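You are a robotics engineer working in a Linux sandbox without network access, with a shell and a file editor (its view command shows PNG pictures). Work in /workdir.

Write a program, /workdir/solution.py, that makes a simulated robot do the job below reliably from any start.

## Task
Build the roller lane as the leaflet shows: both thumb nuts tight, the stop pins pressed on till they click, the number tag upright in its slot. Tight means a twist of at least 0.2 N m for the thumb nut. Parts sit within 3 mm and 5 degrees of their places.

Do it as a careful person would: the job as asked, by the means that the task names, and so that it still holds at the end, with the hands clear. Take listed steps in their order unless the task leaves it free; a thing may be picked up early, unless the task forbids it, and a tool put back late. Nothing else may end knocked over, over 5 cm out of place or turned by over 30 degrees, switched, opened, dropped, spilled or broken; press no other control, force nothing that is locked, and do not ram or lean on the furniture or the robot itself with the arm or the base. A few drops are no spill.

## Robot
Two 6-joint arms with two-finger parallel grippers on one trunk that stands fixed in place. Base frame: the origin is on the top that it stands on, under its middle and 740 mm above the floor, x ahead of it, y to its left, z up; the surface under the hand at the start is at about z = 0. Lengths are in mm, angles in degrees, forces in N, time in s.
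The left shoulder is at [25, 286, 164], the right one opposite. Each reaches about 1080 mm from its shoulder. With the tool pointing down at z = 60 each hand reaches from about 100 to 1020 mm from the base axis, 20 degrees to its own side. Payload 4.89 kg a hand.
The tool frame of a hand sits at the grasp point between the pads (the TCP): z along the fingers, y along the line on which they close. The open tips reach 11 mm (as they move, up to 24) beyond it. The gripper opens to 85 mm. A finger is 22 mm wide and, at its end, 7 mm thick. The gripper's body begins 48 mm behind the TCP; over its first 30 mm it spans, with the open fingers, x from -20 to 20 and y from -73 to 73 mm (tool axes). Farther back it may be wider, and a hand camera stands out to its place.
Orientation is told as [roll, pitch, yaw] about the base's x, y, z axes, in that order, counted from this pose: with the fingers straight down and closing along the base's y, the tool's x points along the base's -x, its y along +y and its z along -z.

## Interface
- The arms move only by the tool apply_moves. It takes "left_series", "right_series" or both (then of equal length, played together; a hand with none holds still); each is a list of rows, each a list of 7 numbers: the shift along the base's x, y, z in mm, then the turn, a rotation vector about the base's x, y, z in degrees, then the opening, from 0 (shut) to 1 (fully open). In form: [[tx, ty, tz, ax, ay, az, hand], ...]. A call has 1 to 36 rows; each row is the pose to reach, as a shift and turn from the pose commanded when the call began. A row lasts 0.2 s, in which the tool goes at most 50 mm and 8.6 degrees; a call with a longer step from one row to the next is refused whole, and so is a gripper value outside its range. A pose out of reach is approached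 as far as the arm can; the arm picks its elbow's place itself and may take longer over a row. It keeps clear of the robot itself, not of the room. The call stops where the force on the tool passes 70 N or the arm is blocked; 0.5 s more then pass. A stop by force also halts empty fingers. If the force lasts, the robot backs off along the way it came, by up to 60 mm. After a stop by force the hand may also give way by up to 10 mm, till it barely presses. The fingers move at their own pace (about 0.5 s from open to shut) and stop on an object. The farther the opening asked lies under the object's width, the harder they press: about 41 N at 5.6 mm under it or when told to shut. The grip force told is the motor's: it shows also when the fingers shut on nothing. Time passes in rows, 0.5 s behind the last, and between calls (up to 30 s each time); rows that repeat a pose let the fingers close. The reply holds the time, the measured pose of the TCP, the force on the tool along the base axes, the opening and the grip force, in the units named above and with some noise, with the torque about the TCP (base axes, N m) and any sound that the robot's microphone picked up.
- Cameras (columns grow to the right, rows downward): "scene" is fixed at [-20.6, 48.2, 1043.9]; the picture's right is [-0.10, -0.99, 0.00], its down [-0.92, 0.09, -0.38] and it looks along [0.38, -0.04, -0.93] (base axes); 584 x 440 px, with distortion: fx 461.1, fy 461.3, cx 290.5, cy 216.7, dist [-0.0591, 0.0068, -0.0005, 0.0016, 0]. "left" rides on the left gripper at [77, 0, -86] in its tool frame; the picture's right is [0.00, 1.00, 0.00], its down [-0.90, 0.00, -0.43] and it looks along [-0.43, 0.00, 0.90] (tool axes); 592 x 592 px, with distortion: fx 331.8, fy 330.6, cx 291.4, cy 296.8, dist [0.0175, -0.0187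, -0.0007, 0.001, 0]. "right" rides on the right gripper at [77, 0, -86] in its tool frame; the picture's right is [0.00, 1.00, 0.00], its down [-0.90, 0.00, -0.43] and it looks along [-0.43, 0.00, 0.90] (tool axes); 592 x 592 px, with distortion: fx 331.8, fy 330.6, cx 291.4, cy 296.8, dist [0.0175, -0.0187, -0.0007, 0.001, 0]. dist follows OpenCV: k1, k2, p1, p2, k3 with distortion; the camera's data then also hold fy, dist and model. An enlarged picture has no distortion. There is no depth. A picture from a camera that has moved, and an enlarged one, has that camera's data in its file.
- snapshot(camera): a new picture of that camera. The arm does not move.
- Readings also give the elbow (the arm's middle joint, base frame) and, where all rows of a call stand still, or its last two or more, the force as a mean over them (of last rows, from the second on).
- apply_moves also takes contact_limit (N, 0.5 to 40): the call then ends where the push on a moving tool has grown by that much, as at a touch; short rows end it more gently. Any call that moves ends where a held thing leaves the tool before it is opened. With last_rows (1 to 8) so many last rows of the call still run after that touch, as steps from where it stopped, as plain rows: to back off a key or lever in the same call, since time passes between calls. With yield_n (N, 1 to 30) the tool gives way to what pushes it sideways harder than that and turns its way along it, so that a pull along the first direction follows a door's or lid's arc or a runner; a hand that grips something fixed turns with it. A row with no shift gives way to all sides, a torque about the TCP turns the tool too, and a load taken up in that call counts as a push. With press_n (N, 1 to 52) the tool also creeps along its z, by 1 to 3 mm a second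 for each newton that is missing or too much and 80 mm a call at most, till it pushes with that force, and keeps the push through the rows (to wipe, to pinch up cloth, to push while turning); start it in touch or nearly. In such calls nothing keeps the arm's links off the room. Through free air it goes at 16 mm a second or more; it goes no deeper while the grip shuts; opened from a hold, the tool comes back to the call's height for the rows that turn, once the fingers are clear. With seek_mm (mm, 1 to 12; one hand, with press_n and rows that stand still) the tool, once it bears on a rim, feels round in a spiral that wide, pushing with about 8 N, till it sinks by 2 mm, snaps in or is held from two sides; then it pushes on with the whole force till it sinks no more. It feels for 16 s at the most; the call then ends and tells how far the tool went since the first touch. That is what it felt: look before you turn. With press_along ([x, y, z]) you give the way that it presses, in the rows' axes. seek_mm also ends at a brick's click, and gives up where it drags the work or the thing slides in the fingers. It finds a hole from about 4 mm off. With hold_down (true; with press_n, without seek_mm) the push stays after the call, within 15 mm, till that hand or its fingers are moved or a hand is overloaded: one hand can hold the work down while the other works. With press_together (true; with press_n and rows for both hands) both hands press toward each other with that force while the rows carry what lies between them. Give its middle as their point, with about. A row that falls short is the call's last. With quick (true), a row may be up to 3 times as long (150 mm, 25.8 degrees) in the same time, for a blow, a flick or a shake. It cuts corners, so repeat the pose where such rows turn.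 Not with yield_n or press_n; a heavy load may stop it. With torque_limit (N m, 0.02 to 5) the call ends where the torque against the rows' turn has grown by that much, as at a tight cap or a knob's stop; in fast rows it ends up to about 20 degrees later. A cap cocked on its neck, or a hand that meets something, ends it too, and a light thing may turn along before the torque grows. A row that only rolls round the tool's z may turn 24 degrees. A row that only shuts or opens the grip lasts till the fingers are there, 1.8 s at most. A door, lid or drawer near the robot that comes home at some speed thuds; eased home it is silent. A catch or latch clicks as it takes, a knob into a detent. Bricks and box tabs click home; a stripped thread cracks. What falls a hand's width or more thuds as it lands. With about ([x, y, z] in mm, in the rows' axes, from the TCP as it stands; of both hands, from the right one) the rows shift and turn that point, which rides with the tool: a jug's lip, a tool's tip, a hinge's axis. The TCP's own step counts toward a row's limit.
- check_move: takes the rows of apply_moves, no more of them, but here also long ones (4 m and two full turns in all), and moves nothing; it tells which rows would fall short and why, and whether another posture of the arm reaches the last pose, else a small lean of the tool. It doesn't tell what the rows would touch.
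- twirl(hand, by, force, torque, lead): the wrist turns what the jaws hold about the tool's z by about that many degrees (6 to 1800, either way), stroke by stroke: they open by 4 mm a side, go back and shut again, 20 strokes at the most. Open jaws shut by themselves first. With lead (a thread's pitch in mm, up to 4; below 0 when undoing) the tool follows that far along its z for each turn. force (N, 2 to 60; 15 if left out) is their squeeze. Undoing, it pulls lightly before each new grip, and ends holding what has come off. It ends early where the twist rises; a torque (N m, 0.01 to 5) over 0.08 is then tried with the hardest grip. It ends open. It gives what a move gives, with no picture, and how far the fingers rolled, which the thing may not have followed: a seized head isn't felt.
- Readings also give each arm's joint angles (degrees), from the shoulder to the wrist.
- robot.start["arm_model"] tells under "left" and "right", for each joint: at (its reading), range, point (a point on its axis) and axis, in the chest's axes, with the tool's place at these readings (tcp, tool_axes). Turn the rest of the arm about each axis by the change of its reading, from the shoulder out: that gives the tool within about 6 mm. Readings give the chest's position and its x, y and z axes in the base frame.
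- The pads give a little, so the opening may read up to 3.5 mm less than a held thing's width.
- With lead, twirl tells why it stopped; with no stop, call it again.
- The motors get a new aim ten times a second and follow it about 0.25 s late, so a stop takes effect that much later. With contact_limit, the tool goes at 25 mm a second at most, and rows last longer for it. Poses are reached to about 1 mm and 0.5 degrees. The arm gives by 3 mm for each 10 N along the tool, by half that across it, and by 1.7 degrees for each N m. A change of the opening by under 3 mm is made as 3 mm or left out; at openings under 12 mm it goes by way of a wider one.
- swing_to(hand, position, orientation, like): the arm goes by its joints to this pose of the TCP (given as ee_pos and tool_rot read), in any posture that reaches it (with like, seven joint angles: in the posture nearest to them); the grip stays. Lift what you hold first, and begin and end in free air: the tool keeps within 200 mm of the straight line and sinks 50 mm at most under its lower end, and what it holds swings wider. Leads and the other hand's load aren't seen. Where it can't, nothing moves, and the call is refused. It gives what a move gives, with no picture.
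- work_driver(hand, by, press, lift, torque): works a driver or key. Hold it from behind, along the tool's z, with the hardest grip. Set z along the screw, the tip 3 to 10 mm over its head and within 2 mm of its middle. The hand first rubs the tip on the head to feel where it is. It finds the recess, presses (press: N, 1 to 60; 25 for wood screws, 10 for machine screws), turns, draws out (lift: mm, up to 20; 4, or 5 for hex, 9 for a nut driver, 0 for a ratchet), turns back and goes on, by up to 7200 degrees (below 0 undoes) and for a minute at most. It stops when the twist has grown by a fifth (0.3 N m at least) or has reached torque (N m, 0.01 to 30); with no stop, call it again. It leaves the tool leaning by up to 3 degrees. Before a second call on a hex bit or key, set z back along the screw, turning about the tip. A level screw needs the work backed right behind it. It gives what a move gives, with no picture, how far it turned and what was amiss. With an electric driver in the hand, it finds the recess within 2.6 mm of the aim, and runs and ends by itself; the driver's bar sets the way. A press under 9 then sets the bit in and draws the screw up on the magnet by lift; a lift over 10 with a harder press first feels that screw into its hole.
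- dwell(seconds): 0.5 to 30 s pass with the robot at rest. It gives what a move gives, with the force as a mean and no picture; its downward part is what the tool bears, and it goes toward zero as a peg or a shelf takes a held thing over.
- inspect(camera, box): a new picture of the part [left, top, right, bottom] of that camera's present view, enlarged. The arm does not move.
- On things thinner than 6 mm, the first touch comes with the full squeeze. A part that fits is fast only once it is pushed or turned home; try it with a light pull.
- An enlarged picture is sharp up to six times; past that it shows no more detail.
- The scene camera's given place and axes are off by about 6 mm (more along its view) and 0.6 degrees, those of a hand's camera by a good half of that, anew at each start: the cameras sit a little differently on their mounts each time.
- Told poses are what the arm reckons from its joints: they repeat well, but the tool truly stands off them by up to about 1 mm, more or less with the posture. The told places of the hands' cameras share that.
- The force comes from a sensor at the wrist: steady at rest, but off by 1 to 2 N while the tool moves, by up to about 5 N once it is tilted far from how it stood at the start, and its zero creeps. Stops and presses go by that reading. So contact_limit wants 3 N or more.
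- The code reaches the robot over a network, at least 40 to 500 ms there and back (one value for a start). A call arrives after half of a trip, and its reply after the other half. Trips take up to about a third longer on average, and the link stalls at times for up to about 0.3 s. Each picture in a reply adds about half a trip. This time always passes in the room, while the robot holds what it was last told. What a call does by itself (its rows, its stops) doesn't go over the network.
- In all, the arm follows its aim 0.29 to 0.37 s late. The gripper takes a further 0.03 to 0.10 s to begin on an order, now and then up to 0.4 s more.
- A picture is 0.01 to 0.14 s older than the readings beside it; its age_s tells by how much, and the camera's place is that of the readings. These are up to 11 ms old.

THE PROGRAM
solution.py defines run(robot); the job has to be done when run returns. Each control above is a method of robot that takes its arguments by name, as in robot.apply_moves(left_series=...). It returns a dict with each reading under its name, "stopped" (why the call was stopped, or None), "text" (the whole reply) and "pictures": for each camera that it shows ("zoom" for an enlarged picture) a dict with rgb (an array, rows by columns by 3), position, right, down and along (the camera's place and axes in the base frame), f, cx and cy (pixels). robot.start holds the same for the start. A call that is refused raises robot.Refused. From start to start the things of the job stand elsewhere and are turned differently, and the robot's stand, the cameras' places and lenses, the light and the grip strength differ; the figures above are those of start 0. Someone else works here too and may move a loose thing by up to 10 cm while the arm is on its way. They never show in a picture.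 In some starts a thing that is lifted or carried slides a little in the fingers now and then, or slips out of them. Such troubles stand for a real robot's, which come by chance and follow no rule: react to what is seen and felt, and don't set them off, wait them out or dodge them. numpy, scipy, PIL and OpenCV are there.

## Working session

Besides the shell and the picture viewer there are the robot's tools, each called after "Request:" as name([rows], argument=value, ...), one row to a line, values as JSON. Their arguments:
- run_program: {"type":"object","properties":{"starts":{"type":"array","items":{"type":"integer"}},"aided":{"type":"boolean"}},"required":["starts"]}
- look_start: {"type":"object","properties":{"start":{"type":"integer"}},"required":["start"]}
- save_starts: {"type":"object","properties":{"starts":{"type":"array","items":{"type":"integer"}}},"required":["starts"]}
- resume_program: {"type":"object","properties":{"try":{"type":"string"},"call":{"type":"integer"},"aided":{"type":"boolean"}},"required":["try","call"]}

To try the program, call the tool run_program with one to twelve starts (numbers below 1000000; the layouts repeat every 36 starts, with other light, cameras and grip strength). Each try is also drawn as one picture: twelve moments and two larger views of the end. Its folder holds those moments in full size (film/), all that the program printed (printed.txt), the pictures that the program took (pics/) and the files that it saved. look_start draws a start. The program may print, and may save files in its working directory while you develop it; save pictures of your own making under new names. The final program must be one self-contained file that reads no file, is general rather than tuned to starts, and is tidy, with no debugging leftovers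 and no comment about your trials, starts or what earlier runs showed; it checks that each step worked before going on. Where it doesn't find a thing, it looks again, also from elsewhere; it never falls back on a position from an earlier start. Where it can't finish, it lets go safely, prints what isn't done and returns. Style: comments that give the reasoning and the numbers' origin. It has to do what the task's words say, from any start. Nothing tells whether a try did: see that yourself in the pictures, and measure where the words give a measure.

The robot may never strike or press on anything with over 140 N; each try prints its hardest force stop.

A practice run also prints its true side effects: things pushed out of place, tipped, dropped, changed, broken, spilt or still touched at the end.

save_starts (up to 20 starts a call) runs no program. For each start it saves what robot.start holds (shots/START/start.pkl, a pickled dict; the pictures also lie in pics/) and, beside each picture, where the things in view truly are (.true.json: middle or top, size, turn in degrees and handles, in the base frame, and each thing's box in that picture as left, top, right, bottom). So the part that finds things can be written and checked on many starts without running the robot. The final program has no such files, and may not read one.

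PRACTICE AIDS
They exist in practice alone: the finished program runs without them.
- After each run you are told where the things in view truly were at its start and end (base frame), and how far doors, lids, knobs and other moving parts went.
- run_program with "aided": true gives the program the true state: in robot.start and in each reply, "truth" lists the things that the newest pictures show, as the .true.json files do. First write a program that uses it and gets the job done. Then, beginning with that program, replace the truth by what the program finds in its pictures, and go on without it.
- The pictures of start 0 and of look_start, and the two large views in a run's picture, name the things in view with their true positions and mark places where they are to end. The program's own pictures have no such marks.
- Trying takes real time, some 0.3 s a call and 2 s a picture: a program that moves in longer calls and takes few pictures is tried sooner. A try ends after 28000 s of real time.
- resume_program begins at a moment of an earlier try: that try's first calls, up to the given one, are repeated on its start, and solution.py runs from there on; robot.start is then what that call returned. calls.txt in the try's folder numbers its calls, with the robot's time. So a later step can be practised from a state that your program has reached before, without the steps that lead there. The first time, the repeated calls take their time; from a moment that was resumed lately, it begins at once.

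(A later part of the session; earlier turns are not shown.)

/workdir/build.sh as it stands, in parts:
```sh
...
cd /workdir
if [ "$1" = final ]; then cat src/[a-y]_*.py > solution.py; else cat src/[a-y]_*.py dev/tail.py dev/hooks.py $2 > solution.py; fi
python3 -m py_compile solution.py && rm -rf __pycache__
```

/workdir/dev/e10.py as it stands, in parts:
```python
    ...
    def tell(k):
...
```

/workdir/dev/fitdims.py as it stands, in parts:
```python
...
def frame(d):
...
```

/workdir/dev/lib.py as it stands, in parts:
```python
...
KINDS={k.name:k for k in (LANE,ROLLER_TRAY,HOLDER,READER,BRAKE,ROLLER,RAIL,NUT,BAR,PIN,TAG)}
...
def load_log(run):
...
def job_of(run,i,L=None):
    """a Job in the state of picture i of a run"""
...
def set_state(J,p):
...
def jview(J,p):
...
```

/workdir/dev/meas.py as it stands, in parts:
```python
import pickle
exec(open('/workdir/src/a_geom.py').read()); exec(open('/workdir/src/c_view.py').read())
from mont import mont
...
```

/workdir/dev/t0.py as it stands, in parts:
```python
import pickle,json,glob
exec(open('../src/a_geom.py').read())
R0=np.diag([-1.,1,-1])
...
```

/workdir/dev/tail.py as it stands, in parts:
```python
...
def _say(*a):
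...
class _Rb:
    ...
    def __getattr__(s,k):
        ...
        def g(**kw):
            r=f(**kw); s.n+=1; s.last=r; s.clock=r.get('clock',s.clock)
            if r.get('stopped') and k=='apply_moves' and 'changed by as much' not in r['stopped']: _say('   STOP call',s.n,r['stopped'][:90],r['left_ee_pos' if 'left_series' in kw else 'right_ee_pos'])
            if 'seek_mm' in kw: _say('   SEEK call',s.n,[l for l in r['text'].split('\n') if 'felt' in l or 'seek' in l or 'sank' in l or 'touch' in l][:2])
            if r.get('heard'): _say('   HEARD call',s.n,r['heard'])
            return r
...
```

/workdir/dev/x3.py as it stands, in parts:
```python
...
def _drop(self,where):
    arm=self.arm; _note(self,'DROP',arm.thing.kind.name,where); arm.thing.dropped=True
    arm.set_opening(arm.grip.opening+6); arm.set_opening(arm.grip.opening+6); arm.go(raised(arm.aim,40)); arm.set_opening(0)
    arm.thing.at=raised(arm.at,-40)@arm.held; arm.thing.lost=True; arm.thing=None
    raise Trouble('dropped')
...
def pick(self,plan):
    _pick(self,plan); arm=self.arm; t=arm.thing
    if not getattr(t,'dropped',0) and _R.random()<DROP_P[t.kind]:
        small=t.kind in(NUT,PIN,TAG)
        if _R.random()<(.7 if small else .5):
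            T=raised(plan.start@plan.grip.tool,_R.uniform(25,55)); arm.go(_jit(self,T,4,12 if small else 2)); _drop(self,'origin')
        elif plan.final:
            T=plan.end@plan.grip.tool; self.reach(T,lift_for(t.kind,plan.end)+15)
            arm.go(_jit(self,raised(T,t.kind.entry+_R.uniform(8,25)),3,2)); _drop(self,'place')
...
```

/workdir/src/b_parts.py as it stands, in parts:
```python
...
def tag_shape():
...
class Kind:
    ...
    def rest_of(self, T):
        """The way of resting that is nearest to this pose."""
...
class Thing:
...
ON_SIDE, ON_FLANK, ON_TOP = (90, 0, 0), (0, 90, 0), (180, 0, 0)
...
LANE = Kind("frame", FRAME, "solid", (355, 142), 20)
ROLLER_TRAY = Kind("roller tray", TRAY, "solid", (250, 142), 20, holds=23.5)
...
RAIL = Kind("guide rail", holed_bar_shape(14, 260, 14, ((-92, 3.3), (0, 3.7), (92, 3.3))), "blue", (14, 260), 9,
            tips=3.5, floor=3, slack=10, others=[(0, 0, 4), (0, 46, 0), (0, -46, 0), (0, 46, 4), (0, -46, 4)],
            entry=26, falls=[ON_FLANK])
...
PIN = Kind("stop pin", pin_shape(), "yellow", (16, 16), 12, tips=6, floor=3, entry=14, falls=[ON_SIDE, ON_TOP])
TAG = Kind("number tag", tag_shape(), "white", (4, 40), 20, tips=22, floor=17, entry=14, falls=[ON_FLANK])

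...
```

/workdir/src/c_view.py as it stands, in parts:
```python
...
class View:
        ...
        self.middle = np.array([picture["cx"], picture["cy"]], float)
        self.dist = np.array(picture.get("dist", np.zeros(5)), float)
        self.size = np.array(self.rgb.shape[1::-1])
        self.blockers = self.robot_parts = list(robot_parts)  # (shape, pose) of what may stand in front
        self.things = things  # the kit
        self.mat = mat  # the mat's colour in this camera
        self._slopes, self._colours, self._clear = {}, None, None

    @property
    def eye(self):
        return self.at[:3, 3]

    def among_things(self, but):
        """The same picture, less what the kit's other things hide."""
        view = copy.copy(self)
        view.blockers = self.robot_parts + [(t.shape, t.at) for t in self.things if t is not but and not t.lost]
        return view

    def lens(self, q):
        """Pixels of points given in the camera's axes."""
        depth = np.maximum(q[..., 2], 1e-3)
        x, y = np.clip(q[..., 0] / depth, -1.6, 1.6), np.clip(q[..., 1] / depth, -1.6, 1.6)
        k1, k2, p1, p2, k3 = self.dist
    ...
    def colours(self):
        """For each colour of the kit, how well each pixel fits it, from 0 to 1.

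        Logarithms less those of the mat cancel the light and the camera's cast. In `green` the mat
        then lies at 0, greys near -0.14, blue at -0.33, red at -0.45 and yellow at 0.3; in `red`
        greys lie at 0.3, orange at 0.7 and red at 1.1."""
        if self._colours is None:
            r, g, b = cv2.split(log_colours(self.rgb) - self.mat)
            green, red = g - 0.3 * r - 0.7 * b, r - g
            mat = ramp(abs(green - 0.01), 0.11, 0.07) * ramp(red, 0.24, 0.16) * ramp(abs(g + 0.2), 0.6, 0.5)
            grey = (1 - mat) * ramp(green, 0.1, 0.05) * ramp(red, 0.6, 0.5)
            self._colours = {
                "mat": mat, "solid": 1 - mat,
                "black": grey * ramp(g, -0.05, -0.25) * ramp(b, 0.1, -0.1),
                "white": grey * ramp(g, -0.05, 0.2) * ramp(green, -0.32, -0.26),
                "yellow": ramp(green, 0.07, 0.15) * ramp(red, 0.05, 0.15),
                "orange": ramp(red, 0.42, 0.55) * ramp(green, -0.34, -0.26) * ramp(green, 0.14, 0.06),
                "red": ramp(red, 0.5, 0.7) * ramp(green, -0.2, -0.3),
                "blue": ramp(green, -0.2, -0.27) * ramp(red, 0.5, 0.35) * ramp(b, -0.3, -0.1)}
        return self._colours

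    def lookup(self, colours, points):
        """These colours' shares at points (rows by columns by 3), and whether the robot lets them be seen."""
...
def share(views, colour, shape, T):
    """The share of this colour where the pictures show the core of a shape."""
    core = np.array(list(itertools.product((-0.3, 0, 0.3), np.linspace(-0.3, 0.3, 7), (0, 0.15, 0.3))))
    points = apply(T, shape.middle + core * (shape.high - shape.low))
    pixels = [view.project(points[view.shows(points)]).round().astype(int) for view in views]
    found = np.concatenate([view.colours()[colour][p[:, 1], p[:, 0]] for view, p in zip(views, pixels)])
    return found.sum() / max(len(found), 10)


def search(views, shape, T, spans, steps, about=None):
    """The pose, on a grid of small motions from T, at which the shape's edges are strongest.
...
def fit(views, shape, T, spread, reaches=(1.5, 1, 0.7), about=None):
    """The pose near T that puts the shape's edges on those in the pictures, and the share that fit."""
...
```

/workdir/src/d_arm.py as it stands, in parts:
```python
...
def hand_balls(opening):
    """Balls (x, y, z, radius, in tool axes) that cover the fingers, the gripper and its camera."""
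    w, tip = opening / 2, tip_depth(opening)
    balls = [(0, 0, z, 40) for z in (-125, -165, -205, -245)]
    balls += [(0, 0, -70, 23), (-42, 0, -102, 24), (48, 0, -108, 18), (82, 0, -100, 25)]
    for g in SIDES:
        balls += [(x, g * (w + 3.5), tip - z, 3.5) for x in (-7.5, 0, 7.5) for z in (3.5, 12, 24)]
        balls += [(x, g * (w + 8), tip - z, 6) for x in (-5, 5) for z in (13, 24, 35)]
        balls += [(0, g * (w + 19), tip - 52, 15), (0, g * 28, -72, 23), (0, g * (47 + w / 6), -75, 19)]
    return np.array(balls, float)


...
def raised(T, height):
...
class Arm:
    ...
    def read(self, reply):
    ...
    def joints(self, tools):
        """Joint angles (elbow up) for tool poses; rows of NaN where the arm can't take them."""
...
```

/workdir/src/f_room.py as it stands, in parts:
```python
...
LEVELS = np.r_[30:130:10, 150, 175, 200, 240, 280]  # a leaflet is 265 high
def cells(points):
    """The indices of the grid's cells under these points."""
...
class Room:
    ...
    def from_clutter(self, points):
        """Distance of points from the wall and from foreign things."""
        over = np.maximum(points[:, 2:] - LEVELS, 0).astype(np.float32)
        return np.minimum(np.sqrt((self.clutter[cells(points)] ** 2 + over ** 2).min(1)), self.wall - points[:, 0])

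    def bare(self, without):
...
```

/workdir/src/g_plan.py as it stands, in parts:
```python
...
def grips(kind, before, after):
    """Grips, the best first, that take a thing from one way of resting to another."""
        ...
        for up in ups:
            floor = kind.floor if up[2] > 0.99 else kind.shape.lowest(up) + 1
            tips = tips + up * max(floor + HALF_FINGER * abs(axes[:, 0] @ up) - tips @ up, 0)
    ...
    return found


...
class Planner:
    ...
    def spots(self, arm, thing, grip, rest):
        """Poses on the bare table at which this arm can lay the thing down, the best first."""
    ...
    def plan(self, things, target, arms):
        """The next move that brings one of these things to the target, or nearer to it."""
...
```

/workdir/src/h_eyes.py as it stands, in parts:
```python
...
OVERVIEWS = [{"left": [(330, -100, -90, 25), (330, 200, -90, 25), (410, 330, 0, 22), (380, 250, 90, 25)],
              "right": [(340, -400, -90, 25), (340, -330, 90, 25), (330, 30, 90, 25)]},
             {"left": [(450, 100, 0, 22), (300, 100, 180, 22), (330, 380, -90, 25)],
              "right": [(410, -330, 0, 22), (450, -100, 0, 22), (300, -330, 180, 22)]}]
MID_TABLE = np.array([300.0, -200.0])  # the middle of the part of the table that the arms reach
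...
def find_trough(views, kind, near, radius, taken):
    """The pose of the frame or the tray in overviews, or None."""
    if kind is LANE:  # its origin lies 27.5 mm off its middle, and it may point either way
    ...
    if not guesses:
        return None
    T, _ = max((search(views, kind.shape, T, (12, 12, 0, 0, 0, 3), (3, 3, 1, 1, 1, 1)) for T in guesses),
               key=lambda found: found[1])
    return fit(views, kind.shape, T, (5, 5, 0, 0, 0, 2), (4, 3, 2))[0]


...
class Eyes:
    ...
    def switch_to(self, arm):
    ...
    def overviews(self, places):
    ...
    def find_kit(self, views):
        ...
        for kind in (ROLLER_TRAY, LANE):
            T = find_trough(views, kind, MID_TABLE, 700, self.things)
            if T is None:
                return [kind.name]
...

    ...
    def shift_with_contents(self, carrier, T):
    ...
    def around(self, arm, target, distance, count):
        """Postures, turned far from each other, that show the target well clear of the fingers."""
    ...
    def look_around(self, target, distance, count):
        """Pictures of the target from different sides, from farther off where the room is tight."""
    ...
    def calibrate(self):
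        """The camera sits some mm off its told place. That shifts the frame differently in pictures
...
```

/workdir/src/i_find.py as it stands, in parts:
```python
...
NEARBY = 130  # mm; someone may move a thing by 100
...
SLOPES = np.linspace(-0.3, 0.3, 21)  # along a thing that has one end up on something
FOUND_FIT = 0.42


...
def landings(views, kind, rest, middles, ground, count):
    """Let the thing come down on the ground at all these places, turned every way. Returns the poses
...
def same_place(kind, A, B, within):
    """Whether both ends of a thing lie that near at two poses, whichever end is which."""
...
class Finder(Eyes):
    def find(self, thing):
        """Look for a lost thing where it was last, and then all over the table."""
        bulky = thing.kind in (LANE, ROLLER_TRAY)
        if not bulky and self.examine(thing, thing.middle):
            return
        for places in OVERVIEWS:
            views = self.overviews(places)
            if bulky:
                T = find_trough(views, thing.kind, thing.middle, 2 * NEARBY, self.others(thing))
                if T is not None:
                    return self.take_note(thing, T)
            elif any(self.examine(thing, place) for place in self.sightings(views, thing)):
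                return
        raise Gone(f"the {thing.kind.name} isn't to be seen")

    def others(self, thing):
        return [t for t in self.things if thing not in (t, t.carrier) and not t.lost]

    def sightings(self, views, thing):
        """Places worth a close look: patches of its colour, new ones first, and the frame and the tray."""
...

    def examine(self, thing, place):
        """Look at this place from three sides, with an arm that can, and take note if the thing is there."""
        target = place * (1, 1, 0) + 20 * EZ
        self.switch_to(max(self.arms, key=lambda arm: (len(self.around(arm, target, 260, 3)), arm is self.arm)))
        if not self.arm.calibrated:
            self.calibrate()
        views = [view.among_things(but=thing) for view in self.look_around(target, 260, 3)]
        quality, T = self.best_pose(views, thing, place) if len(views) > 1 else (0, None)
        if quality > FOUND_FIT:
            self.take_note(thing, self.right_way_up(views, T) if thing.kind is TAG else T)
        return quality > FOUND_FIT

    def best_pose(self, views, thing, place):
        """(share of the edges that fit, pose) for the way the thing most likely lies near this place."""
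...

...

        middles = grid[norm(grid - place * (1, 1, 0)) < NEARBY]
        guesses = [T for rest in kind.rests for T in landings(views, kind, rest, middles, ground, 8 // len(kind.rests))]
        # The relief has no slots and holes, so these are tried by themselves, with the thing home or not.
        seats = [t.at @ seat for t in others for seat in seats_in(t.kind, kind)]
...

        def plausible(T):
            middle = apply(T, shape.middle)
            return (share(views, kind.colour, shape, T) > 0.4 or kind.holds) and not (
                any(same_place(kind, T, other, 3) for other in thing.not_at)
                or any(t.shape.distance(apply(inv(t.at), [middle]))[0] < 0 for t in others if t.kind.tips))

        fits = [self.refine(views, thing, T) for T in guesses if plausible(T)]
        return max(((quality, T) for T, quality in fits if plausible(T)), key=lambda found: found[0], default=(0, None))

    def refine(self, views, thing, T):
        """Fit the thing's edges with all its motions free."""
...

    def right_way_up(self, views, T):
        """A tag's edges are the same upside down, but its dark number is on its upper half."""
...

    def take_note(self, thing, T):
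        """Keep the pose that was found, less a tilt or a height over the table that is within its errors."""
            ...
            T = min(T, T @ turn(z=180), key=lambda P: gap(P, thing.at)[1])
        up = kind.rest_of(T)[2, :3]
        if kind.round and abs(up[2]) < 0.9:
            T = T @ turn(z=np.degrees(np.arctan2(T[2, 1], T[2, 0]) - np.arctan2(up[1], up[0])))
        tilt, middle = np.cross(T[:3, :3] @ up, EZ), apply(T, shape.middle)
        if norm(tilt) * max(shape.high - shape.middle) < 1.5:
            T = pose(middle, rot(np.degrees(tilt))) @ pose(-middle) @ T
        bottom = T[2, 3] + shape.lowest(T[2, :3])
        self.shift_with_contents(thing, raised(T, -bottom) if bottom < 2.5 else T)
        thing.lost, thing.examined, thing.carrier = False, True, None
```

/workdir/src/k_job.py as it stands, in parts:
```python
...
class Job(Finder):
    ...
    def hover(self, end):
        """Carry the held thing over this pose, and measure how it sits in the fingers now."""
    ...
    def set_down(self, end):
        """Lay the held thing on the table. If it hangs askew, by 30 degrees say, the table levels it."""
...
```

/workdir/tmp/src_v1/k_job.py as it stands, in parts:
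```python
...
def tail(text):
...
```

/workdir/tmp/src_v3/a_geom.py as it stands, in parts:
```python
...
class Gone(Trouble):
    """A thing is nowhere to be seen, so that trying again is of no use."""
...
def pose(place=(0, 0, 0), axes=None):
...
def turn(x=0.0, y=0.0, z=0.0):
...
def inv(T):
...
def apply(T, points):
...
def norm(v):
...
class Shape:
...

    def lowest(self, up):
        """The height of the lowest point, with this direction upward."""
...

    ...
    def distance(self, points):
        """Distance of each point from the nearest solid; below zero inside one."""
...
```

View /workdir/tmp/m0.png

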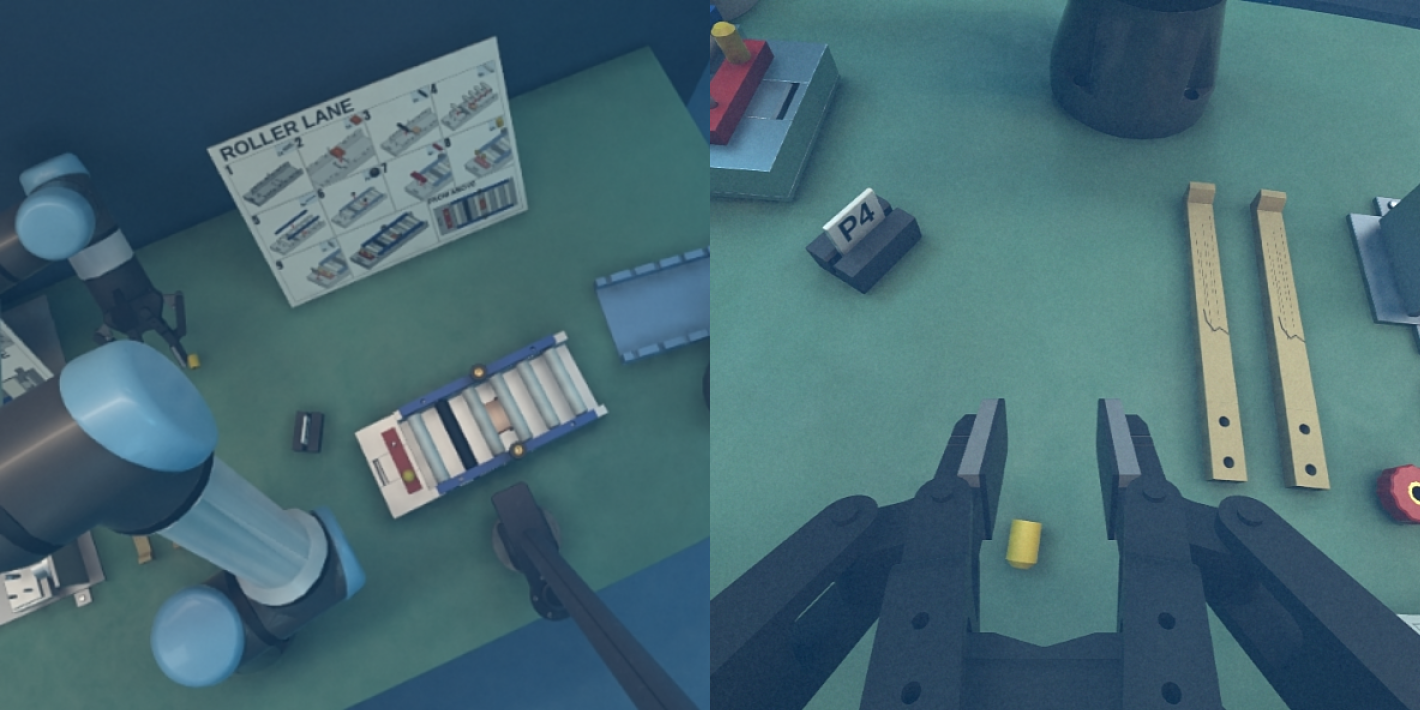

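```bash
cd /workdir; python3 - <<'E'
def sub(f,a,b,n=1):
    s=open(f).read(); assert s.count(a)>=1,(f,a); assert n!=1 or s.count(a)==1,(f,a,s.count(a)); open(f,'w').write(s.replace(a,b))
sub('src/d_arm.py','''    balls = [(0, 0, z, 40) for z in (-125, -165, -205, -245)]
''','''    balls = [(0, 0, z, 40) for z in (-125, -165, -205)] + [(0, 0, z, 46) for z in (-240, -272)]
''')
sub('src/d_arm.py','that cover the fingers, the gripper and its camera."""','that cover the fingers, the gripper, its camera and the last joint."""')
sub('src/f_room.py','''        """Distance of points from the wall and from foreign things."""
        over = np.maximum(points[:, 2:] - LEVELS, 0).astype(np.float32)
        return np.minimum(np.sqrt((self.clutter[cells(points)] ** 2 + over ** 2).min(1)), self.wall - points[:, 0])
''','''        """Distance of points from foreign things, and from the wall less 25 mm for its unsure place."""
        over = np.maximum(points[:, 2:] - LEVELS, 0).astype(np.float32)
        return np.minimum(np.sqrt((self.clutter[cells(points)] ** 2 + over ** 2).min(1)), self.wall - 25 - points[:, 0])
''')
sub('src/b_parts.py','''tag_shape(), "white",''','''tag_shape(), "solid",''')
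sub('src/c_view.py','''"mat": mat, "solid": 1 - mat,''','''"mat": mat, "solid": 1 - mat, "light": g,''')
sub('src/g_plan.py','kind.shape.lowest(up) + 1','kind.shape.lowest(up)')
f='src/i_find.py'
s=open(f).read()
i=s.index('    def find(self'); j=s.index('    def others(')
s=s[:i]+'''    def find(self, thing):
        """Look for a lost thing where it was last, and then all over the table."""
        bulky = thing.kind in (LANE, ROLLER_TRAY)
        best = (0, None) if bulky else self.examine(thing, thing.middle)
        for places, enough in zip(OVERVIEWS, (SURE_FIT, LIKELY_FIT)):
            if best[0] > enough:
                break
            views = self.overviews(places)
            if bulky:
                best = find_trough(views, thing.kind, thing.middle, 2 * NEARBY, self.others(thing))
                continue
            for place in self.sightings(views, thing):
                if best[0] < SURE_FIT:
                    best = max(best, self.examine(thing, place), key=lambda found: found[0])
        if best[0] < LIKELY_FIT:
            raise Gone(f"the {thing.kind.name} isn't to be seen")
        self.take_note(thing, best[1])

'''+s[j:]
i=s.index('    def examine(self'); j=s.index('    def best_pose(')
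s=s[:i]+'''    def examine(self, thing, place):
        """Look at this place from three sides, with an arm that can: (share of the edges that fit, pose)."""
        target = place * (1, 1, 0) + 20 * EZ
        self.switch_to(max(self.arms, key=lambda arm: (len(self.around(arm, target, 260, 3)), arm is self.arm)))
        if not self.arm.calibrated:
            self.calibrate()
        views = [view.among_things(but=thing) for view in self.look_around(target, 260, 3)]
        return self.best_pose(views, thing, place) if len(views) > 1 else (0, None)

'''+s[j:]
i=s.index('    def right_way_up('); j=s.index('    def take_note(')
s=s[:i]+'''    def right_way_up(self, views, thing, T):
        """A rail's outline is the same on its flank, and a tag's nearly so whichever edge is up.
        The holes and the number tell."""
        def mean(colour, points):
            total, seen = sum(view.lookup((colour,), points[None]).sum((1, 2)) for view in views)
            return total / max(seen, 1)

        middle = pose(thing.shape.middle)
        if thing.kind is RAIL and mean(RAIL.colour, apply(T, [(0, y, 14) for y in (-92, 0, 92)])) > 0.6:
            return T @ middle @ turn(*ON_FLANK) @ inv(middle)
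        if thing.kind is TAG and T[2, 2] < 0.9:
            number = [(2 * np.sign(T[2, 0]), y, z) for y in range(-12, 13, 2) for z in range(20, 33, 2)]
            turned = [T @ middle @ turn(x=angle) @ inv(middle) for angle in range(0, 360, 90)]
            return self.refine(views, thing, min(turned, key=lambda P: mean("light", apply(P, number))))[0]
        return T

'''+s[j:]
open(f,'w').write(s)
sub(f,'FOUND_FIT = 0.42\n','SURE_FIT, LIKELY_FIT = 0.55, 0.42  # other things\' edges can make up for half of a thing\'s\n')
sub(f,'''        guesses = [T for rest in kind.rests for T in landings(views, kind, rest, middles, ground, 8 // len(kind.rests))]
''','''        rests = kind.rests[:1] if kind is RAIL else kind.rests
        guesses = [T for rest in rests for T in landings(views, kind, rest, middles, ground, 8 // len(rests))]
''')
sub(f,'''        return max(((quality, T) for T, quality in fits if plausible(T)), key=lambda found: found[0], default=(0, None))
''','''        T, quality = max((found for found in fits if plausible(found[0])), key=lambda found: found[1], default=(None, 0))
        return quality, self.right_way_up(views, thing, T) if quality else None
''')
sub(f,'''        if norm(tilt) * max(shape.high - shape.middle) < 1.5:
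            T = pose(middle, rot(np.degrees(tilt))) @ pose(-middle) @ T
        bottom = T[2, 3] + shape.lowest(T[2, :3])
        self.shift_with_contents(thing, raised(T, -bottom) if bottom < 2.5 else T)
''','''        over_table = middle[2] - apply(rest, shape.middle)[2]
        if over_table < 3 or norm(tilt) * max(shape.high - shape.middle) < 1.5:
            T = pose(middle, rot(np.degrees(tilt))) @ pose(-middle) @ T
        self.shift_with_contents(thing, raised(T, -over_table) if over_table < 3 else T)
''')
sub(f,'''        up = kind.rest_of(T)[2, :3]
        if kind.round and abs(up[2]) < 0.9:
            T = T @ turn(z=np.degrees(np.arctan2(T[2, 1], T[2, 0]) - np.arctan2(up[1], up[0])))
        tilt, middle = np.cross(T[:3, :3] @ up, EZ), apply(T, shape.middle)
''','''        if kind.round and abs(T[2, 2]) < 0.9:  # its own x lies level
            T = T @ turn(z=np.degrees(np.arctan2(-T[2, 0], T[2, 1])))
        rest = kind.rest_of(T)
        tilt, middle = np.cross(T[:3, :3] @ rest[2, :3], EZ), apply(T, shape.middle)
''')
f='src/h_eyes.py'
sub(f,'''    """The pose of the frame or the tray in overviews, or None."""''','''    """The frame or the tray in overviews: (1, pose), or (0, None) if it isn't there."""''')
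sub(f,'''        return None
    T, _ = max((search(views, kind.shape''','''        return 0, None
    T, _ = max((search(views, kind.shape''')
sub(f,'''    return fit(views, kind.shape, T, (5, 5, 0, 0, 0, 2), (4, 3, 2))[0]''','''    return 1, fit(views, kind.shape, T, (5, 5, 0, 0, 0, 2), (4, 3, 2))[0]''')
sub(f,'''            T = find_trough(views, kind, MID_TABLE, 700, self.things)
            if T is None:''','''            found, T = find_trough(views, kind, MID_TABLE, 700, self.things)
            if not found:''')
sub('dev/tail.py',"            if r.get('heard')","""            if 'leant' in r.get('text',''): _say('   LEANT call',s.n,[l for l in r['text'].split('\\n') if 'leant' in l])
            if r.get('heard')""")
E
cat >> dev/hooks.py <<'E'
_send=Arm.send
def send(self,poses,opening=None,**limits):
    ok=_send(self,poses,opening,**limits)
    if not ok and not self.stopped and not limits:
        _say('   SHORT call',self.robot.n,self.name,'rows',len(poses),'gap',np.round(gap(self.at,poses[-1]),1),'q',self.q,'goal q',self.joints(poses[-1])[0],self.robot.last['text'].split('chest axes')[1][60:].replace('\n',' | ')[:300])
    return ok
Arm.send=send
E
cat > dev/t25.py <<'E'
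# offline replay of examinations: positives, and other kinds as negatives
exec(open('/workdir/dev/lib.py').read())
neg=eval(sys.argv[2]) if len(sys.argv)>2 else []; only=sys.argv[3] if len(sys.argv)>3 else ''
for f in sorted(glob.glob('/workdir/runs/%s/log.pkl'%sys.argv[1])):
    run=f.split('/')[-2]; L=load_log(run); J=None
    for p in L:
        if 'exam' not in p: continue
        e=p['exam']; J=J or job_of(run,p['i'],L); set_state(J,p)
        for t,c in zip(J.things,e['carriers']): t.carrier=None if c is None else J.things[c]
        th=J.things[e['thing']]; P=L[p['i']-e['n']+1:p['i']+1]
        if only not in th.kind.name: continue
        V=[jview(J,x).among_things(but=th) for x in P]; t0=time.time()
        tr=[t for x in P for t in (x['truth'] or []) if t['name']==th.kind.name and all(norm(o.middle-t['centre'])>5 for o in J.things if o is not th)]
        q,T=J.best_pose(V,th,e['place']); out=''
        if q:
            J.take_note(th,T); out=f"{th.middle.round(1)} up {th.at[2,:3]} err {norm(th.middle-tr[0]['centre']) if tr else -1:.1f}"
        print(run,p['i'],th.kind.name,'q %.2f'%q,out,[(t['tilt'],t['yaw']) for t in tr[:1]],'%.0fs'%(time.time()-t0),end=' ')
        for k in neg:
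            k=KINDS[k]; g=Thing(k,np.eye(4)); V=[jview(J,x).among_things(but=g) for x in P]; q,T=J.best_pose(V,g,e['place']); print('| no %s %.2f'%(k.name[-4:],q),end=' ')
        print(flush=True)
E
(python3 dev/t25.py "027_start1[7]" "['lane roller','number tag','thumb nut']" > tmp/a.txt &  python3 dev/t25.py "027_start[13]*[93]" "['lane roller','number tag','brake roller']" > tmp/b.txt; wait; python3 dev/t25.py "027_start3" "[]" rail; cat tmp/a.txt tmp/b.txt)
```

```text
027_start3 55 guide rail q 0.92 [443.1  41.4   7. ] up [0. 0. 1.] err 1.4 [(0, -90.0)] 11s 
027_start17 15 tag reader q 0.69 [202.1 -39.3  17.4] up [-0. -0.  1.] err 0.9 [(11, 93.0)] 5s | no ller 0.23 | no  tag 0.52 | no  nut 0.35 
027_start17 22 brake roller q 0.58 [ 226.8 -435.9   34.3] up [ 0. -0.  1.] err 1.1 [(5, -111.0)] 8s | no ller 0.37 | no  tag 0.45 | no  nut 0.34 
027_start17 29 lane roller q 0.73 [ 275.2 -276.8   24.3] up [-0. -0.  1.] err 0.4 [(45, -108.0)] 9s | no ller 0.30 | no  tag 0.36 | no  nut 0.42 
027_start17 54 thumb nut q 0.60 [137.4 -39.7  68.1] up [ 0. -0.  1.] err 0.5 [(0, 113.0)] 9s | no ller 0.25 | no  tag 0.44 | no  nut 0.29 
027_start17 64 stop bar q 0.82 [ 44.8 124.8   6. ] up [ 0. -0.  1.] err 1.2 [(0, 23.0)] 8s | no ller 0.14 | no  tag 0.47 | no  nut 0.22 
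027_start17 71 stop pin q 0.58 [193.7 217.1   8. ] up [0. 1. 0.] err 1.3 [(89, 39.0)] 3s | no ller 0.24 | no  tag 0.51 | no  nut 0.24 
027_start17 78 stop pin q 0.61 [130.5 202.7   8. ] up [-0.  1.  0.] err 0.9 [(90, -105.0)] 2s | no ller 0.30 | no  tag 0.46 | no  nut 0.37 
027_start17 86 number tag q 0.81 [ 50.7 278.5   2. ] up [-1.  0. -0.] err 0.8 [(90, 145.0)] 5s | no ller 0.19 | no  tag 0.54 | no  nut 0.45 
027_start17 90 number tag q 0.82 [ 49.7 281.    2. ] up [-1. -0.  0.] err 1.2 [(90, 144.0)] 5s | no ller 0.00 | no  tag 0.40 | no  nut 0.46 
027_start17 98 number tag q 0.80 [201.  154.4  33.8] up [-0.  0.  1.] err 1.1 [(0, 0.0)] 5s | no ller 0.32 | no  tag 0.49 | no  nut 0.31 
027_start19 21 lane roller q 0.79 [ 218.4 -490.    24.9] up [-0.  0.  1.] err 1.0 [(45, -98.0)] 7s | no ller 0.37 | no  tag 0.43 | no ller 0.30 
027_start19 49 thumb nut q 0.64 [514.6 293.1   8.1] up [ 0. -0.  1.] err 1.8 [(0, 160.0)] 4s | no ller 0.06 | no  tag 0.19 | no ller 0.13 
027_start19 61 stop bar q 0.95 [173.8 156.5  36.2] up [-0.  0.  1.] err 1.3 [(180, -88.0)] 10s | no ller 0.24 | no  tag 0.32 | no ller 0.22 
027_start19 68 stop pin q 0.75 [457.6 365.1   8. ] up [0. 1. 0.] err 0.4 [(89, -95.0)] 2s | no ller 0.28 | no  tag 0.32 | no ller 0.14 
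027_start19 72 stop pin q 0.67 [133.7 124.9  49.9] up [0. 1. 0.] err 1.4 [(89, 69.0)] 3s | no ller 0.35 | no  tag 0.64 | no ller 0.35 
027_start19 85 number tag q 0.50 [168.2 100.8  17.7] up [-0.09 -0.28  0.96] err 50.6 [(69, 7.0)] 6s | no ller 0.23 | no  tag 0.71 | no ller 0.28 
027_start19 90 number tag q 0.77 [383.    7.9   2. ] up [-1.  0.  0.] err 1.1 [(90, 152.0)] 5s | no ller 0.33 | no  tag 0.76 | no ller 0.13 
027_start19 96 number tag q 0.68 [173.  157.6  34.1] up [-0. -0.  1.] err 1.1 [(0, 2.0)] 5s | no ller 0.25 | no  tag 0.66 | no ller 0.32 
```

```bash
cd /workdir; python3 - <<'E'
def sub(f,a,b,n=1):
    s=open(f).read(); assert s.count(a)>=1,(f,a); assert n!=1 or s.count(a)==1,(f,a,s.count(a)); open(f,'w').write(s.replace(a,b))
sub('src/a_geom.py','''    def lowest(self, up):''','''    @property
    def core(self):
        """Points well inside the shape, in its upper half."""
        steps = itertools.product((-0.3, 0, 0.3), np.linspace(-0.3, 0.3, 7), (0, 0.15, 0.3))
        return self.middle + np.array(list(steps)) * (self.high - self.low)

    def lowest(self, up):''')
sub('src/c_view.py','''    core = np.array(list(itertools.product((-0.3, 0, 0.3), np.linspace(-0.3, 0.3, 7), (0, 0.15, 0.3))))
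    points = apply(T, shape.middle + core * (shape.high - shape.low))
''','''    points = apply(T, shape.core)
''')
sub('src/i_find.py','''            middle = apply(T, shape.middle)
            return (share(views, kind.colour, shape, T) > 0.4 or kind.holds) and not (
                any(same_place(kind, T, other, 3) for other in thing.not_at)
                or any(t.shape.distance(apply(inv(t.at), [middle]))[0] < 0 for t in others if t.kind.tips))
''','''            sunk = np.any([t.shape.distance(apply(inv(t.at) @ T, shape.core)) < -0.5 for t in others], 0)
            return (sunk.mean() < 0.2 and (kind.holds or share(views, kind.colour, shape, T) > 0.4)
                    and not any(same_place(kind, T, felt, 3) for felt in thing.not_at))
''')
E
python3 dev/t25.py "027_start19" "['number tag']" n | cut -c1-150
python3 - <<'E'
s=open('/workdir/dev/x3.py').read()
s=s.replace("arm.thing.dropped=True","arm.thing.dropped=getattr(arm.thing,'dropped',0)+1").replace("if not getattr(t,'dropped',0) and","if plan.final and getattr(t,'dropped',0)<MAXD and")
s=s.replace("_R=np","MAXD=1\n_R=np")
open('/workdir/dev/x3.py','w').write(s)
open('/workdir/dev/x4.py','w').write(s+'''
MAXD=2; ATTEMPTS=16
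DROP_P={BAR:0,NUT:1,PIN:1,TAG:1}
STEPS[:]=[s for s in STEPS if s[0] in DROP_P]
def screw_on(self,stroke): return .3,0
Job.screw_on=screw_on
_ins=Job.insert
def insert(self,place):
    if self.arm.thing.kind is NUT:
        t=self.arm.thing; self.hover(self.frame.at@place); self.set_down(self.planner.spots(self.arm,t,self.arm.grip,t.kind.rests[0])[0]); t.placed=True; raise Gone('nut ok')
    _ins(self,place)
Job.insert=insert
_step=Job.step
def step(self,kind,place):
    try: _step(self,kind,place)
    except Trouble as e:
        print('STEP',e)
        for t in self.things:
            if t.lost: t.lost=False; t.placed=True
Job.step=step
''')
E
./build.sh x dev/x4.py
```

```text
027_start19 21 lane roller q 0.79 [ 218.4 -490.    24.9] up [-0.  0.  1.] err 1.0 [(45, -98.0)] 6s | no  tag 0.43 
027_start19 49 thumb nut q 0.64 [514.6 293.1   8.1] up [ 0. -0.  1.] err 1.8 [(0, 160.0)] 4s | no  tag 0.19 
027_start19 68 stop pin q 0.75 [457.6 365.1   8. ] up [0. 1. 0.] err 0.4 [(89, -95.0)] 2s | no  tag 0.32 
027_start19 72 stop pin q 0.67 [133.7 124.9  49.9] up [0. 1. 0.] err 1.4 [(89, 69.0)] 3s | no  tag 0.53 
027_start19 85 number tag q 0.44 [175.6 145.7  37.6] up [-0.96 -0.05  0.28] err 1.5 [(69, 7.0)] 6s | no  tag 0.44 
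027_start19 90 number tag q 0.77 [383.    7.9   2. ] up [-1.  0.  0.] err 1.1 [(90, 152.0)] 5s | no  tag 0.76 
027_start19 96 number tag q 0.68 [173.  157.6  34.1] up [-0. -0.  1.] err 1.1 [(0, 2.0)] 6s | no  tag 0.42 
```

Request:
run_program(starts=[1,4,7], aided=true)

```text
start 1: the program ran to its end; ended at 1253 s after 545 calls; force stops 0; side effects: none; picture: runs/029_start1/film.png
truly, at the start (base frame, mm): lane frame middle [312.0, -22.0, 33.0], turned -89.0 degrees; tag reader middle [412.0, 379.0, 8.0], turned -135.0 degrees; lane roller middle [307.0, -248.0, 24.0], turned -96.0 degrees; brake roller middle [288.0, -415.0, 24.0], turned -96.0 degrees; lane roller middle [302.0, -289.0, 24.0], turned -96.0 degrees; lane roller middle [298.0, -331.0, 24.0], turned -96.0 degrees; lane roller middle [293.0, -373.0, 24.0], turned -96.0 degrees; lane roller middle [284.0, -456.0, 24.0], turned -96.0 degrees; guide rail middle [409.0, 41.0, 7.0], turned -89.0 degrees; guide rail middle [442.0, 19.0, 7.0], turned -91.0 degrees; stop bar middle [412.0, 208.0, 6.0], turned -92.0 degrees; number tag middle [294.0, 290.0, 24.0], turned -35.0 degrees; thumb nut middle [138.0, -26.0, 9.0], turned -138.0 degrees; stop pin middle [118.0, 100.0, 11.0], turned -176.0 degrees; thumb nut middle [475.0, 265.0, 9.0], turned -153.0 degrees; leaflet middle [586.0, 17.0, 133.0], turned -91.0 degrees
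truly, at the end (base frame, mm): lane frame middle [312.0, -22.0, 33.0], turned -89.0 degrees; tag reader middle [412.0, 379.0, 8.0], turned -135.0 degrees; lane roller middle [307.0, -248.0, 24.0], turned -96.0 degrees; brake roller middle [288.0, -415.0, 24.0], turned -96.0 degrees; lane roller middle [302.0, -289.0, 24.0], turned -96.0 degrees; lane roller middle [298.0, -331.0, 24.0], turned -96.0 degrees; lane roller middle [293.0, -373.0, 24.0], turned -96.0 degrees; lane roller middle [284.0, -456.0, 24.0], turned -96.0 degrees; guide rail middle [409.0, 41.0, 7.0], turned -89.0 degrees; guide rail middle [442.0, 19.0, 7.0], turned -91.0 degrees; stop bar middle [310.0, 109.0, 36.0], turned -90.0 degrees; number tag middle [341.0, 313.0, 2.0], turned -126.0 degrees; thumb nut middle [160.0, -40.0, 9.0], turned -30.0 degrees; stop pin middle [84.0, 17.0, 8.0], turned 0.0 degrees; thumb nut middle [480.0, -280.0, 9.0], turned -85.0 degrees; stop pin middle [276.0, 454.0, 8.0], turned -115.0 degrees
ngers didn't get down beside it
stop pin: the fingers didn't get down beside it
stop pin: no grip reaches both the part and its place
stop pin: no grip reaches both the part and its place
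stop pin: no grip reaches both the part and its place
stop pin: no grip reaches both the part and its place
stop pin: no grip reaches both the part and its place
stop pin: no grip reaches both the part and its place
stop pin: no grip reaches both the part and its place
stop pin: no grip reaches both the part and its place
stop pin: no grip reaches both the part and its place
stop pin: no grip reaches both the part and its place
STEP the stop pin wouldn't go into its place
stop pin: no grip reaches both the part and its place
stop pin: no grip reaches both the part and its place
stop pin: no grip reaches both the part and its place
stop pin: no grip reaches both the part and its place
stop pin: no grip reaches both the part and its place
stop pin: no grip reaches both the part and its place
stop pin: no grip reaches both the part and its place
stop pin: no grip reaches both the part and its place
stop pin: no grip reaches both the part and its place
stop pin: no grip reaches both the part and its place
stop pin: no grip reaches both the part and its place
stop pin: no grip reaches both the part and its place
stop pin: no grip reaches both the part and its place
stop pin: no grip reaches both the part and its place
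stop pin: no grip reaches both the part and its place
stop pin: no grip reaches both the part and its place
STEP the stop pin wouldn't go into its place
number tag: dropped
number tag: no grip reaches both the part and its place
number tag: no grip reaches both the part and its place
number tag: no grip reaches both the part and its place
number tag: no grip reaches both the part and its place
number tag: no grip reaches both the part and its place
number tag: no grip reaches both the part and its place
number tag: no grip reaches both the part and its place
number tag: no grip reaches both the part and its place
number tag: no grip reaches both the part and its place
number tag: no grip reaches both the part and its place
number tag: no grip reaches both the part and its place
number tag: no grip reaches both the part and its place
number tag: no grip reaches both the part and its place
number tag: no grip reaches both the part and its place
number tag: no grip reaches both the part and its place
STEP the number tag wouldn't go into its place
The lane is built.

start 4: the program ran to its end; ended at 1540 s after 590 calls; force stops 0; side effects: none; picture: runs/029_start4/film.png
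truly, at the start (base frame, mm): lane frame middle [161.0, -232.0, 33.0], turned 160.0 degrees; tag reader middle [185.0, -48.0, 8.0], turned -10.0 degrees; lane roller middle [389.0, -446.0, 24.0], turned -115.0 degrees; brake roller middle [319.0, -599.0, 24.0], turned -115.0 degrees; lane roller middle [372.0, -485.0, 24.0], turned -115.0 degrees; lane roller middle [354.0, -523.0, 24.0], turned -115.0 degrees; lane roller middle [337.0, -561.0, 24.0], turned -115.0 degrees; lane roller middle [302.0, -637.0, 24.0], turned -115.0 degrees; guide rail middle [415.0, -233.0, 7.0], turned -85.0 degrees; guide rail middle [467.0, -221.0, 7.0], turned -95.0 degrees; stop bar middle [262.0, 185.0, 6.0], turned -50.0 degrees; number tag middle [375.0, 70.0, 24.0], turned 27.0 degrees; thumb nut middle [285.0, 110.0, 9.0], turned -167.0 degrees; stop pin middle [452.0, 30.0, 11.0], turned 96.0 degrees; thumb nut middle [524.0, 45.0, 9.0], turned -156.0 degrees; stop pin middle [392.0, 134.0, 11.0], turned 81.0 degrees
truly, at the end (base frame, mm): lane frame middle [161.0, -232.0, 33.0], turned 160.0 degrees; tag reader middle [185.0, -48.0, 8.0], turned -10.0 degrees; lane roller middle [389.0, -446.0, 24.0], turned -115.0 degrees; lane roller middle [372.0, -485.0, 24.0], turned -115.0 degrees; lane roller middle [354.0, -523.0, 24.0], turned -115.0 degrees; lane roller middle [337.0, -561.0, 24.0], turned -115.0 degrees; guide rail middle [415.0, -233.0, 7.0], turned -85.0 degrees; guide rail middle [467.0, -221.0, 7.0], turned -95.0 degrees; stop bar middle [284.0, -276.0, 36.0], turned -20.0 degrees; number tag middle [318.0, -289.0, 34.0], turned 70.0 degrees; thumb nut middle [321.0, -40.0, 9.0], turned -33.0 degrees; stop pin middle [236.0, -209.0, 15.0], turned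 88.0 degrees; thumb nut middle [473.0, 117.0, 13.0], turned -55.0 degrees; stop pin middle [293.0, -252.0, 53.0], turned 42.0 degrees
thumb nut: dropped
thumb nut: dropped
thumb nut: dropped
STEP nut ok
thumb nut: dropped
thumb nut: no grip reaches both the part and its place
thumb nut: no grip reaches both the part and its place
thumb nut: no grip reaches both the part and its place
thumb nut: no grip reaches both the part and its place
thumb nut: no grip reaches both the part and its place
thumb nut: no grip reaches both the part and its place
thumb nut: no grip reaches both the part and its place
thumb nut: no grip reaches both the part and its place
thumb nut: no grip reaches both the part and its place
thumb nut: no grip reaches both the part and its place
thumb nut: no grip reaches both the part and its place
thumb nut: no grip reaches both the part and its place
thumb nut: no grip reaches both the part and its place
thumb nut: no grip reaches both the part and its place
STEP the thumb nut wouldn't go into its place
stop pin: dropped
stop pin: dropped
stop pin: dropped
stop pin: no grip reaches both the part and its place
stop pin: no grip reaches both the part and its place
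stop pin: no grip reaches both the part and its place
stop pin: no grip reaches both the part and its place
stop pin: no grip reaches both the part and its place
stop pin: no grip reaches both the part and its place
stop pin: no grip reaches both the part and its place
stop pin: no grip reaches both the part and its place
stop pin: no grip reaches both the part and its place
stop pin: no grip reaches both the part and its place
stop pin: no grip reaches both the part and its place
stop pin: no grip reaches both the part and its place
stop pin: no grip reaches both the part and its place
stop pin: no grip reaches both the part and its place
stop pin: no grip reaches both the part and its place
stop pin: no grip reaches both the part and its place
STEP the stop pin wouldn't go into its place
number tag: dropped
number tag: the fingers shut to 0 mm
number tag: dropped
The lane is built.

start 7: the program ran to its end; ended at 1730 s after 751 calls; force stops 0; side effects: none; picture: runs/029_start7/film.png
truly, at the start (base frame, mm): lane frame middle [327.0, 95.0, 33.0], turned -89.0 degrees; tag reader middle [335.0, 483.0, 8.0], turned 170.0 degrees; lane roller middle [280.0, -210.0, 24.0], turned -60.0 degrees; brake roller middle [364.0, -356.0, 24.0], turned -60.0 degrees; lane roller middle [301.0, -247.0, 24.0], turned -60.0 degrees; lane roller middle [322.0, -283.0, 24.0], turned -60.0 degrees; lane roller middle [343.0, -320.0, 24.0], turned -60.0 degrees; lane roller middle [385.0, -392.0, 24.0], turned -60.0 degrees; guide rail middle [500.0, 367.0, 7.0], turned -91.0 degrees; guide rail middle [472.0, 31.0, 7.0], turned 90.0 degrees; stop bar middle [410.0, 368.0, 6.0], turned -88.0 degrees; number tag middle [308.0, 356.0, 24.0],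 turned 21.0 degrees; thumb nut middle [125.0, 145.0, 9.0], turned -58.0 degrees; stop pin middle [472.0, 194.0, 11.0], turned -23.0 degrees; thumb nut middle [111.0, 258.0, 9.0], turned 4.0 degrees; stop pin middle [398.0, 509.0, 11.0], turned -53.0 degrees
truly, at the end (base frame, mm): lane frame middle [327.0, 95.0, 33.0], turned -89.0 degrees; tag reader middle [335.0, 483.0, 8.0], turned 170.0 degrees; lane roller middle [280.0, -210.0, 24.0], turned -60.0 degrees; brake roller middle [364.0, -356.0, 24.0], turned -60.0 degrees; lane roller middle [385.0, -392.0, 24.0], turned -60.0 degrees; guide rail middle [500.0, 367.0, 7.0], turned -91.0 degrees; guide rail middle [472.0, 31.0, 7.0], turned 90.0 degrees; stop bar middle [324.0, 225.0, 36.0], turned -89.0 degrees; number tag middle [323.0, 261.0, 34.0], turned 0.0 degrees; thumb nut middle [161.0, -1.0, 9.0], turned -75.0 degrees; stop pin middle [262.0, 292.0, 8.0], turned -103.0 degrees; stop pin middle [463.0, 557.0, 8.0], turned -80.0 degrees
thumb nut: dropped
thumb nut: dropped
thumb nut: dropped
thumb nut: the thumb nut isn't where it was
thumb nut: the fingers shut to 17 mm
thumb nut: dropped
STEP nut ok
STEP nut ok
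stop pin: dropped
stop pin: dropped
stop pin: the fingers didn't get down beside it
stop pin: the fingers didn't get down beside it
stop pin: the fingers didn't get down beside it
stop pin: the fingers didn't get down beside it
stop pin: the fingers didn't get down beside it
stop pin: the fingers didn't get down beside it
stop pin: no grip reaches both the part and its place
stop pin: no grip reaches both the part and its place
stop pin: no grip reaches both the part and its place
stop pin: no grip reaches both the part and its place
stop pin: no grip reaches both the part and its place
stop pin: no grip reaches both the part and its place
stop pin: no grip reaches both the part and its place
stop pin: no grip reaches both the part and its place
STEP the stop pin wouldn't go into its place
stop pin: no grip reaches both the part and its place
stop pin: no grip reaches both the part and its place
stop pin: no grip reaches both the part and its place
stop pin: no grip reaches both the part and its place
stop pin: no grip reaches both the part and its place
stop pin: no grip reaches both the part and its place
stop pin: no grip reaches both the part and its place
stop pin: no grip reaches both the part and its place
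stop pin: no grip reaches both the part and its place
stop pin: no grip reaches both the part and its place
stop pin: no grip reaches both the part and its place
stop pin: no grip reaches both the part and its place
stop pin: no grip reaches both the part and its place
stop pin: no grip reaches both the part and its place
stop pin: no grip reaches both the part and its place
stop pin: no grip reaches both the part and its place
STEP the stop pin wouldn't go into its place
number tag: dropped
number tag: dropped
The lane is built.
```

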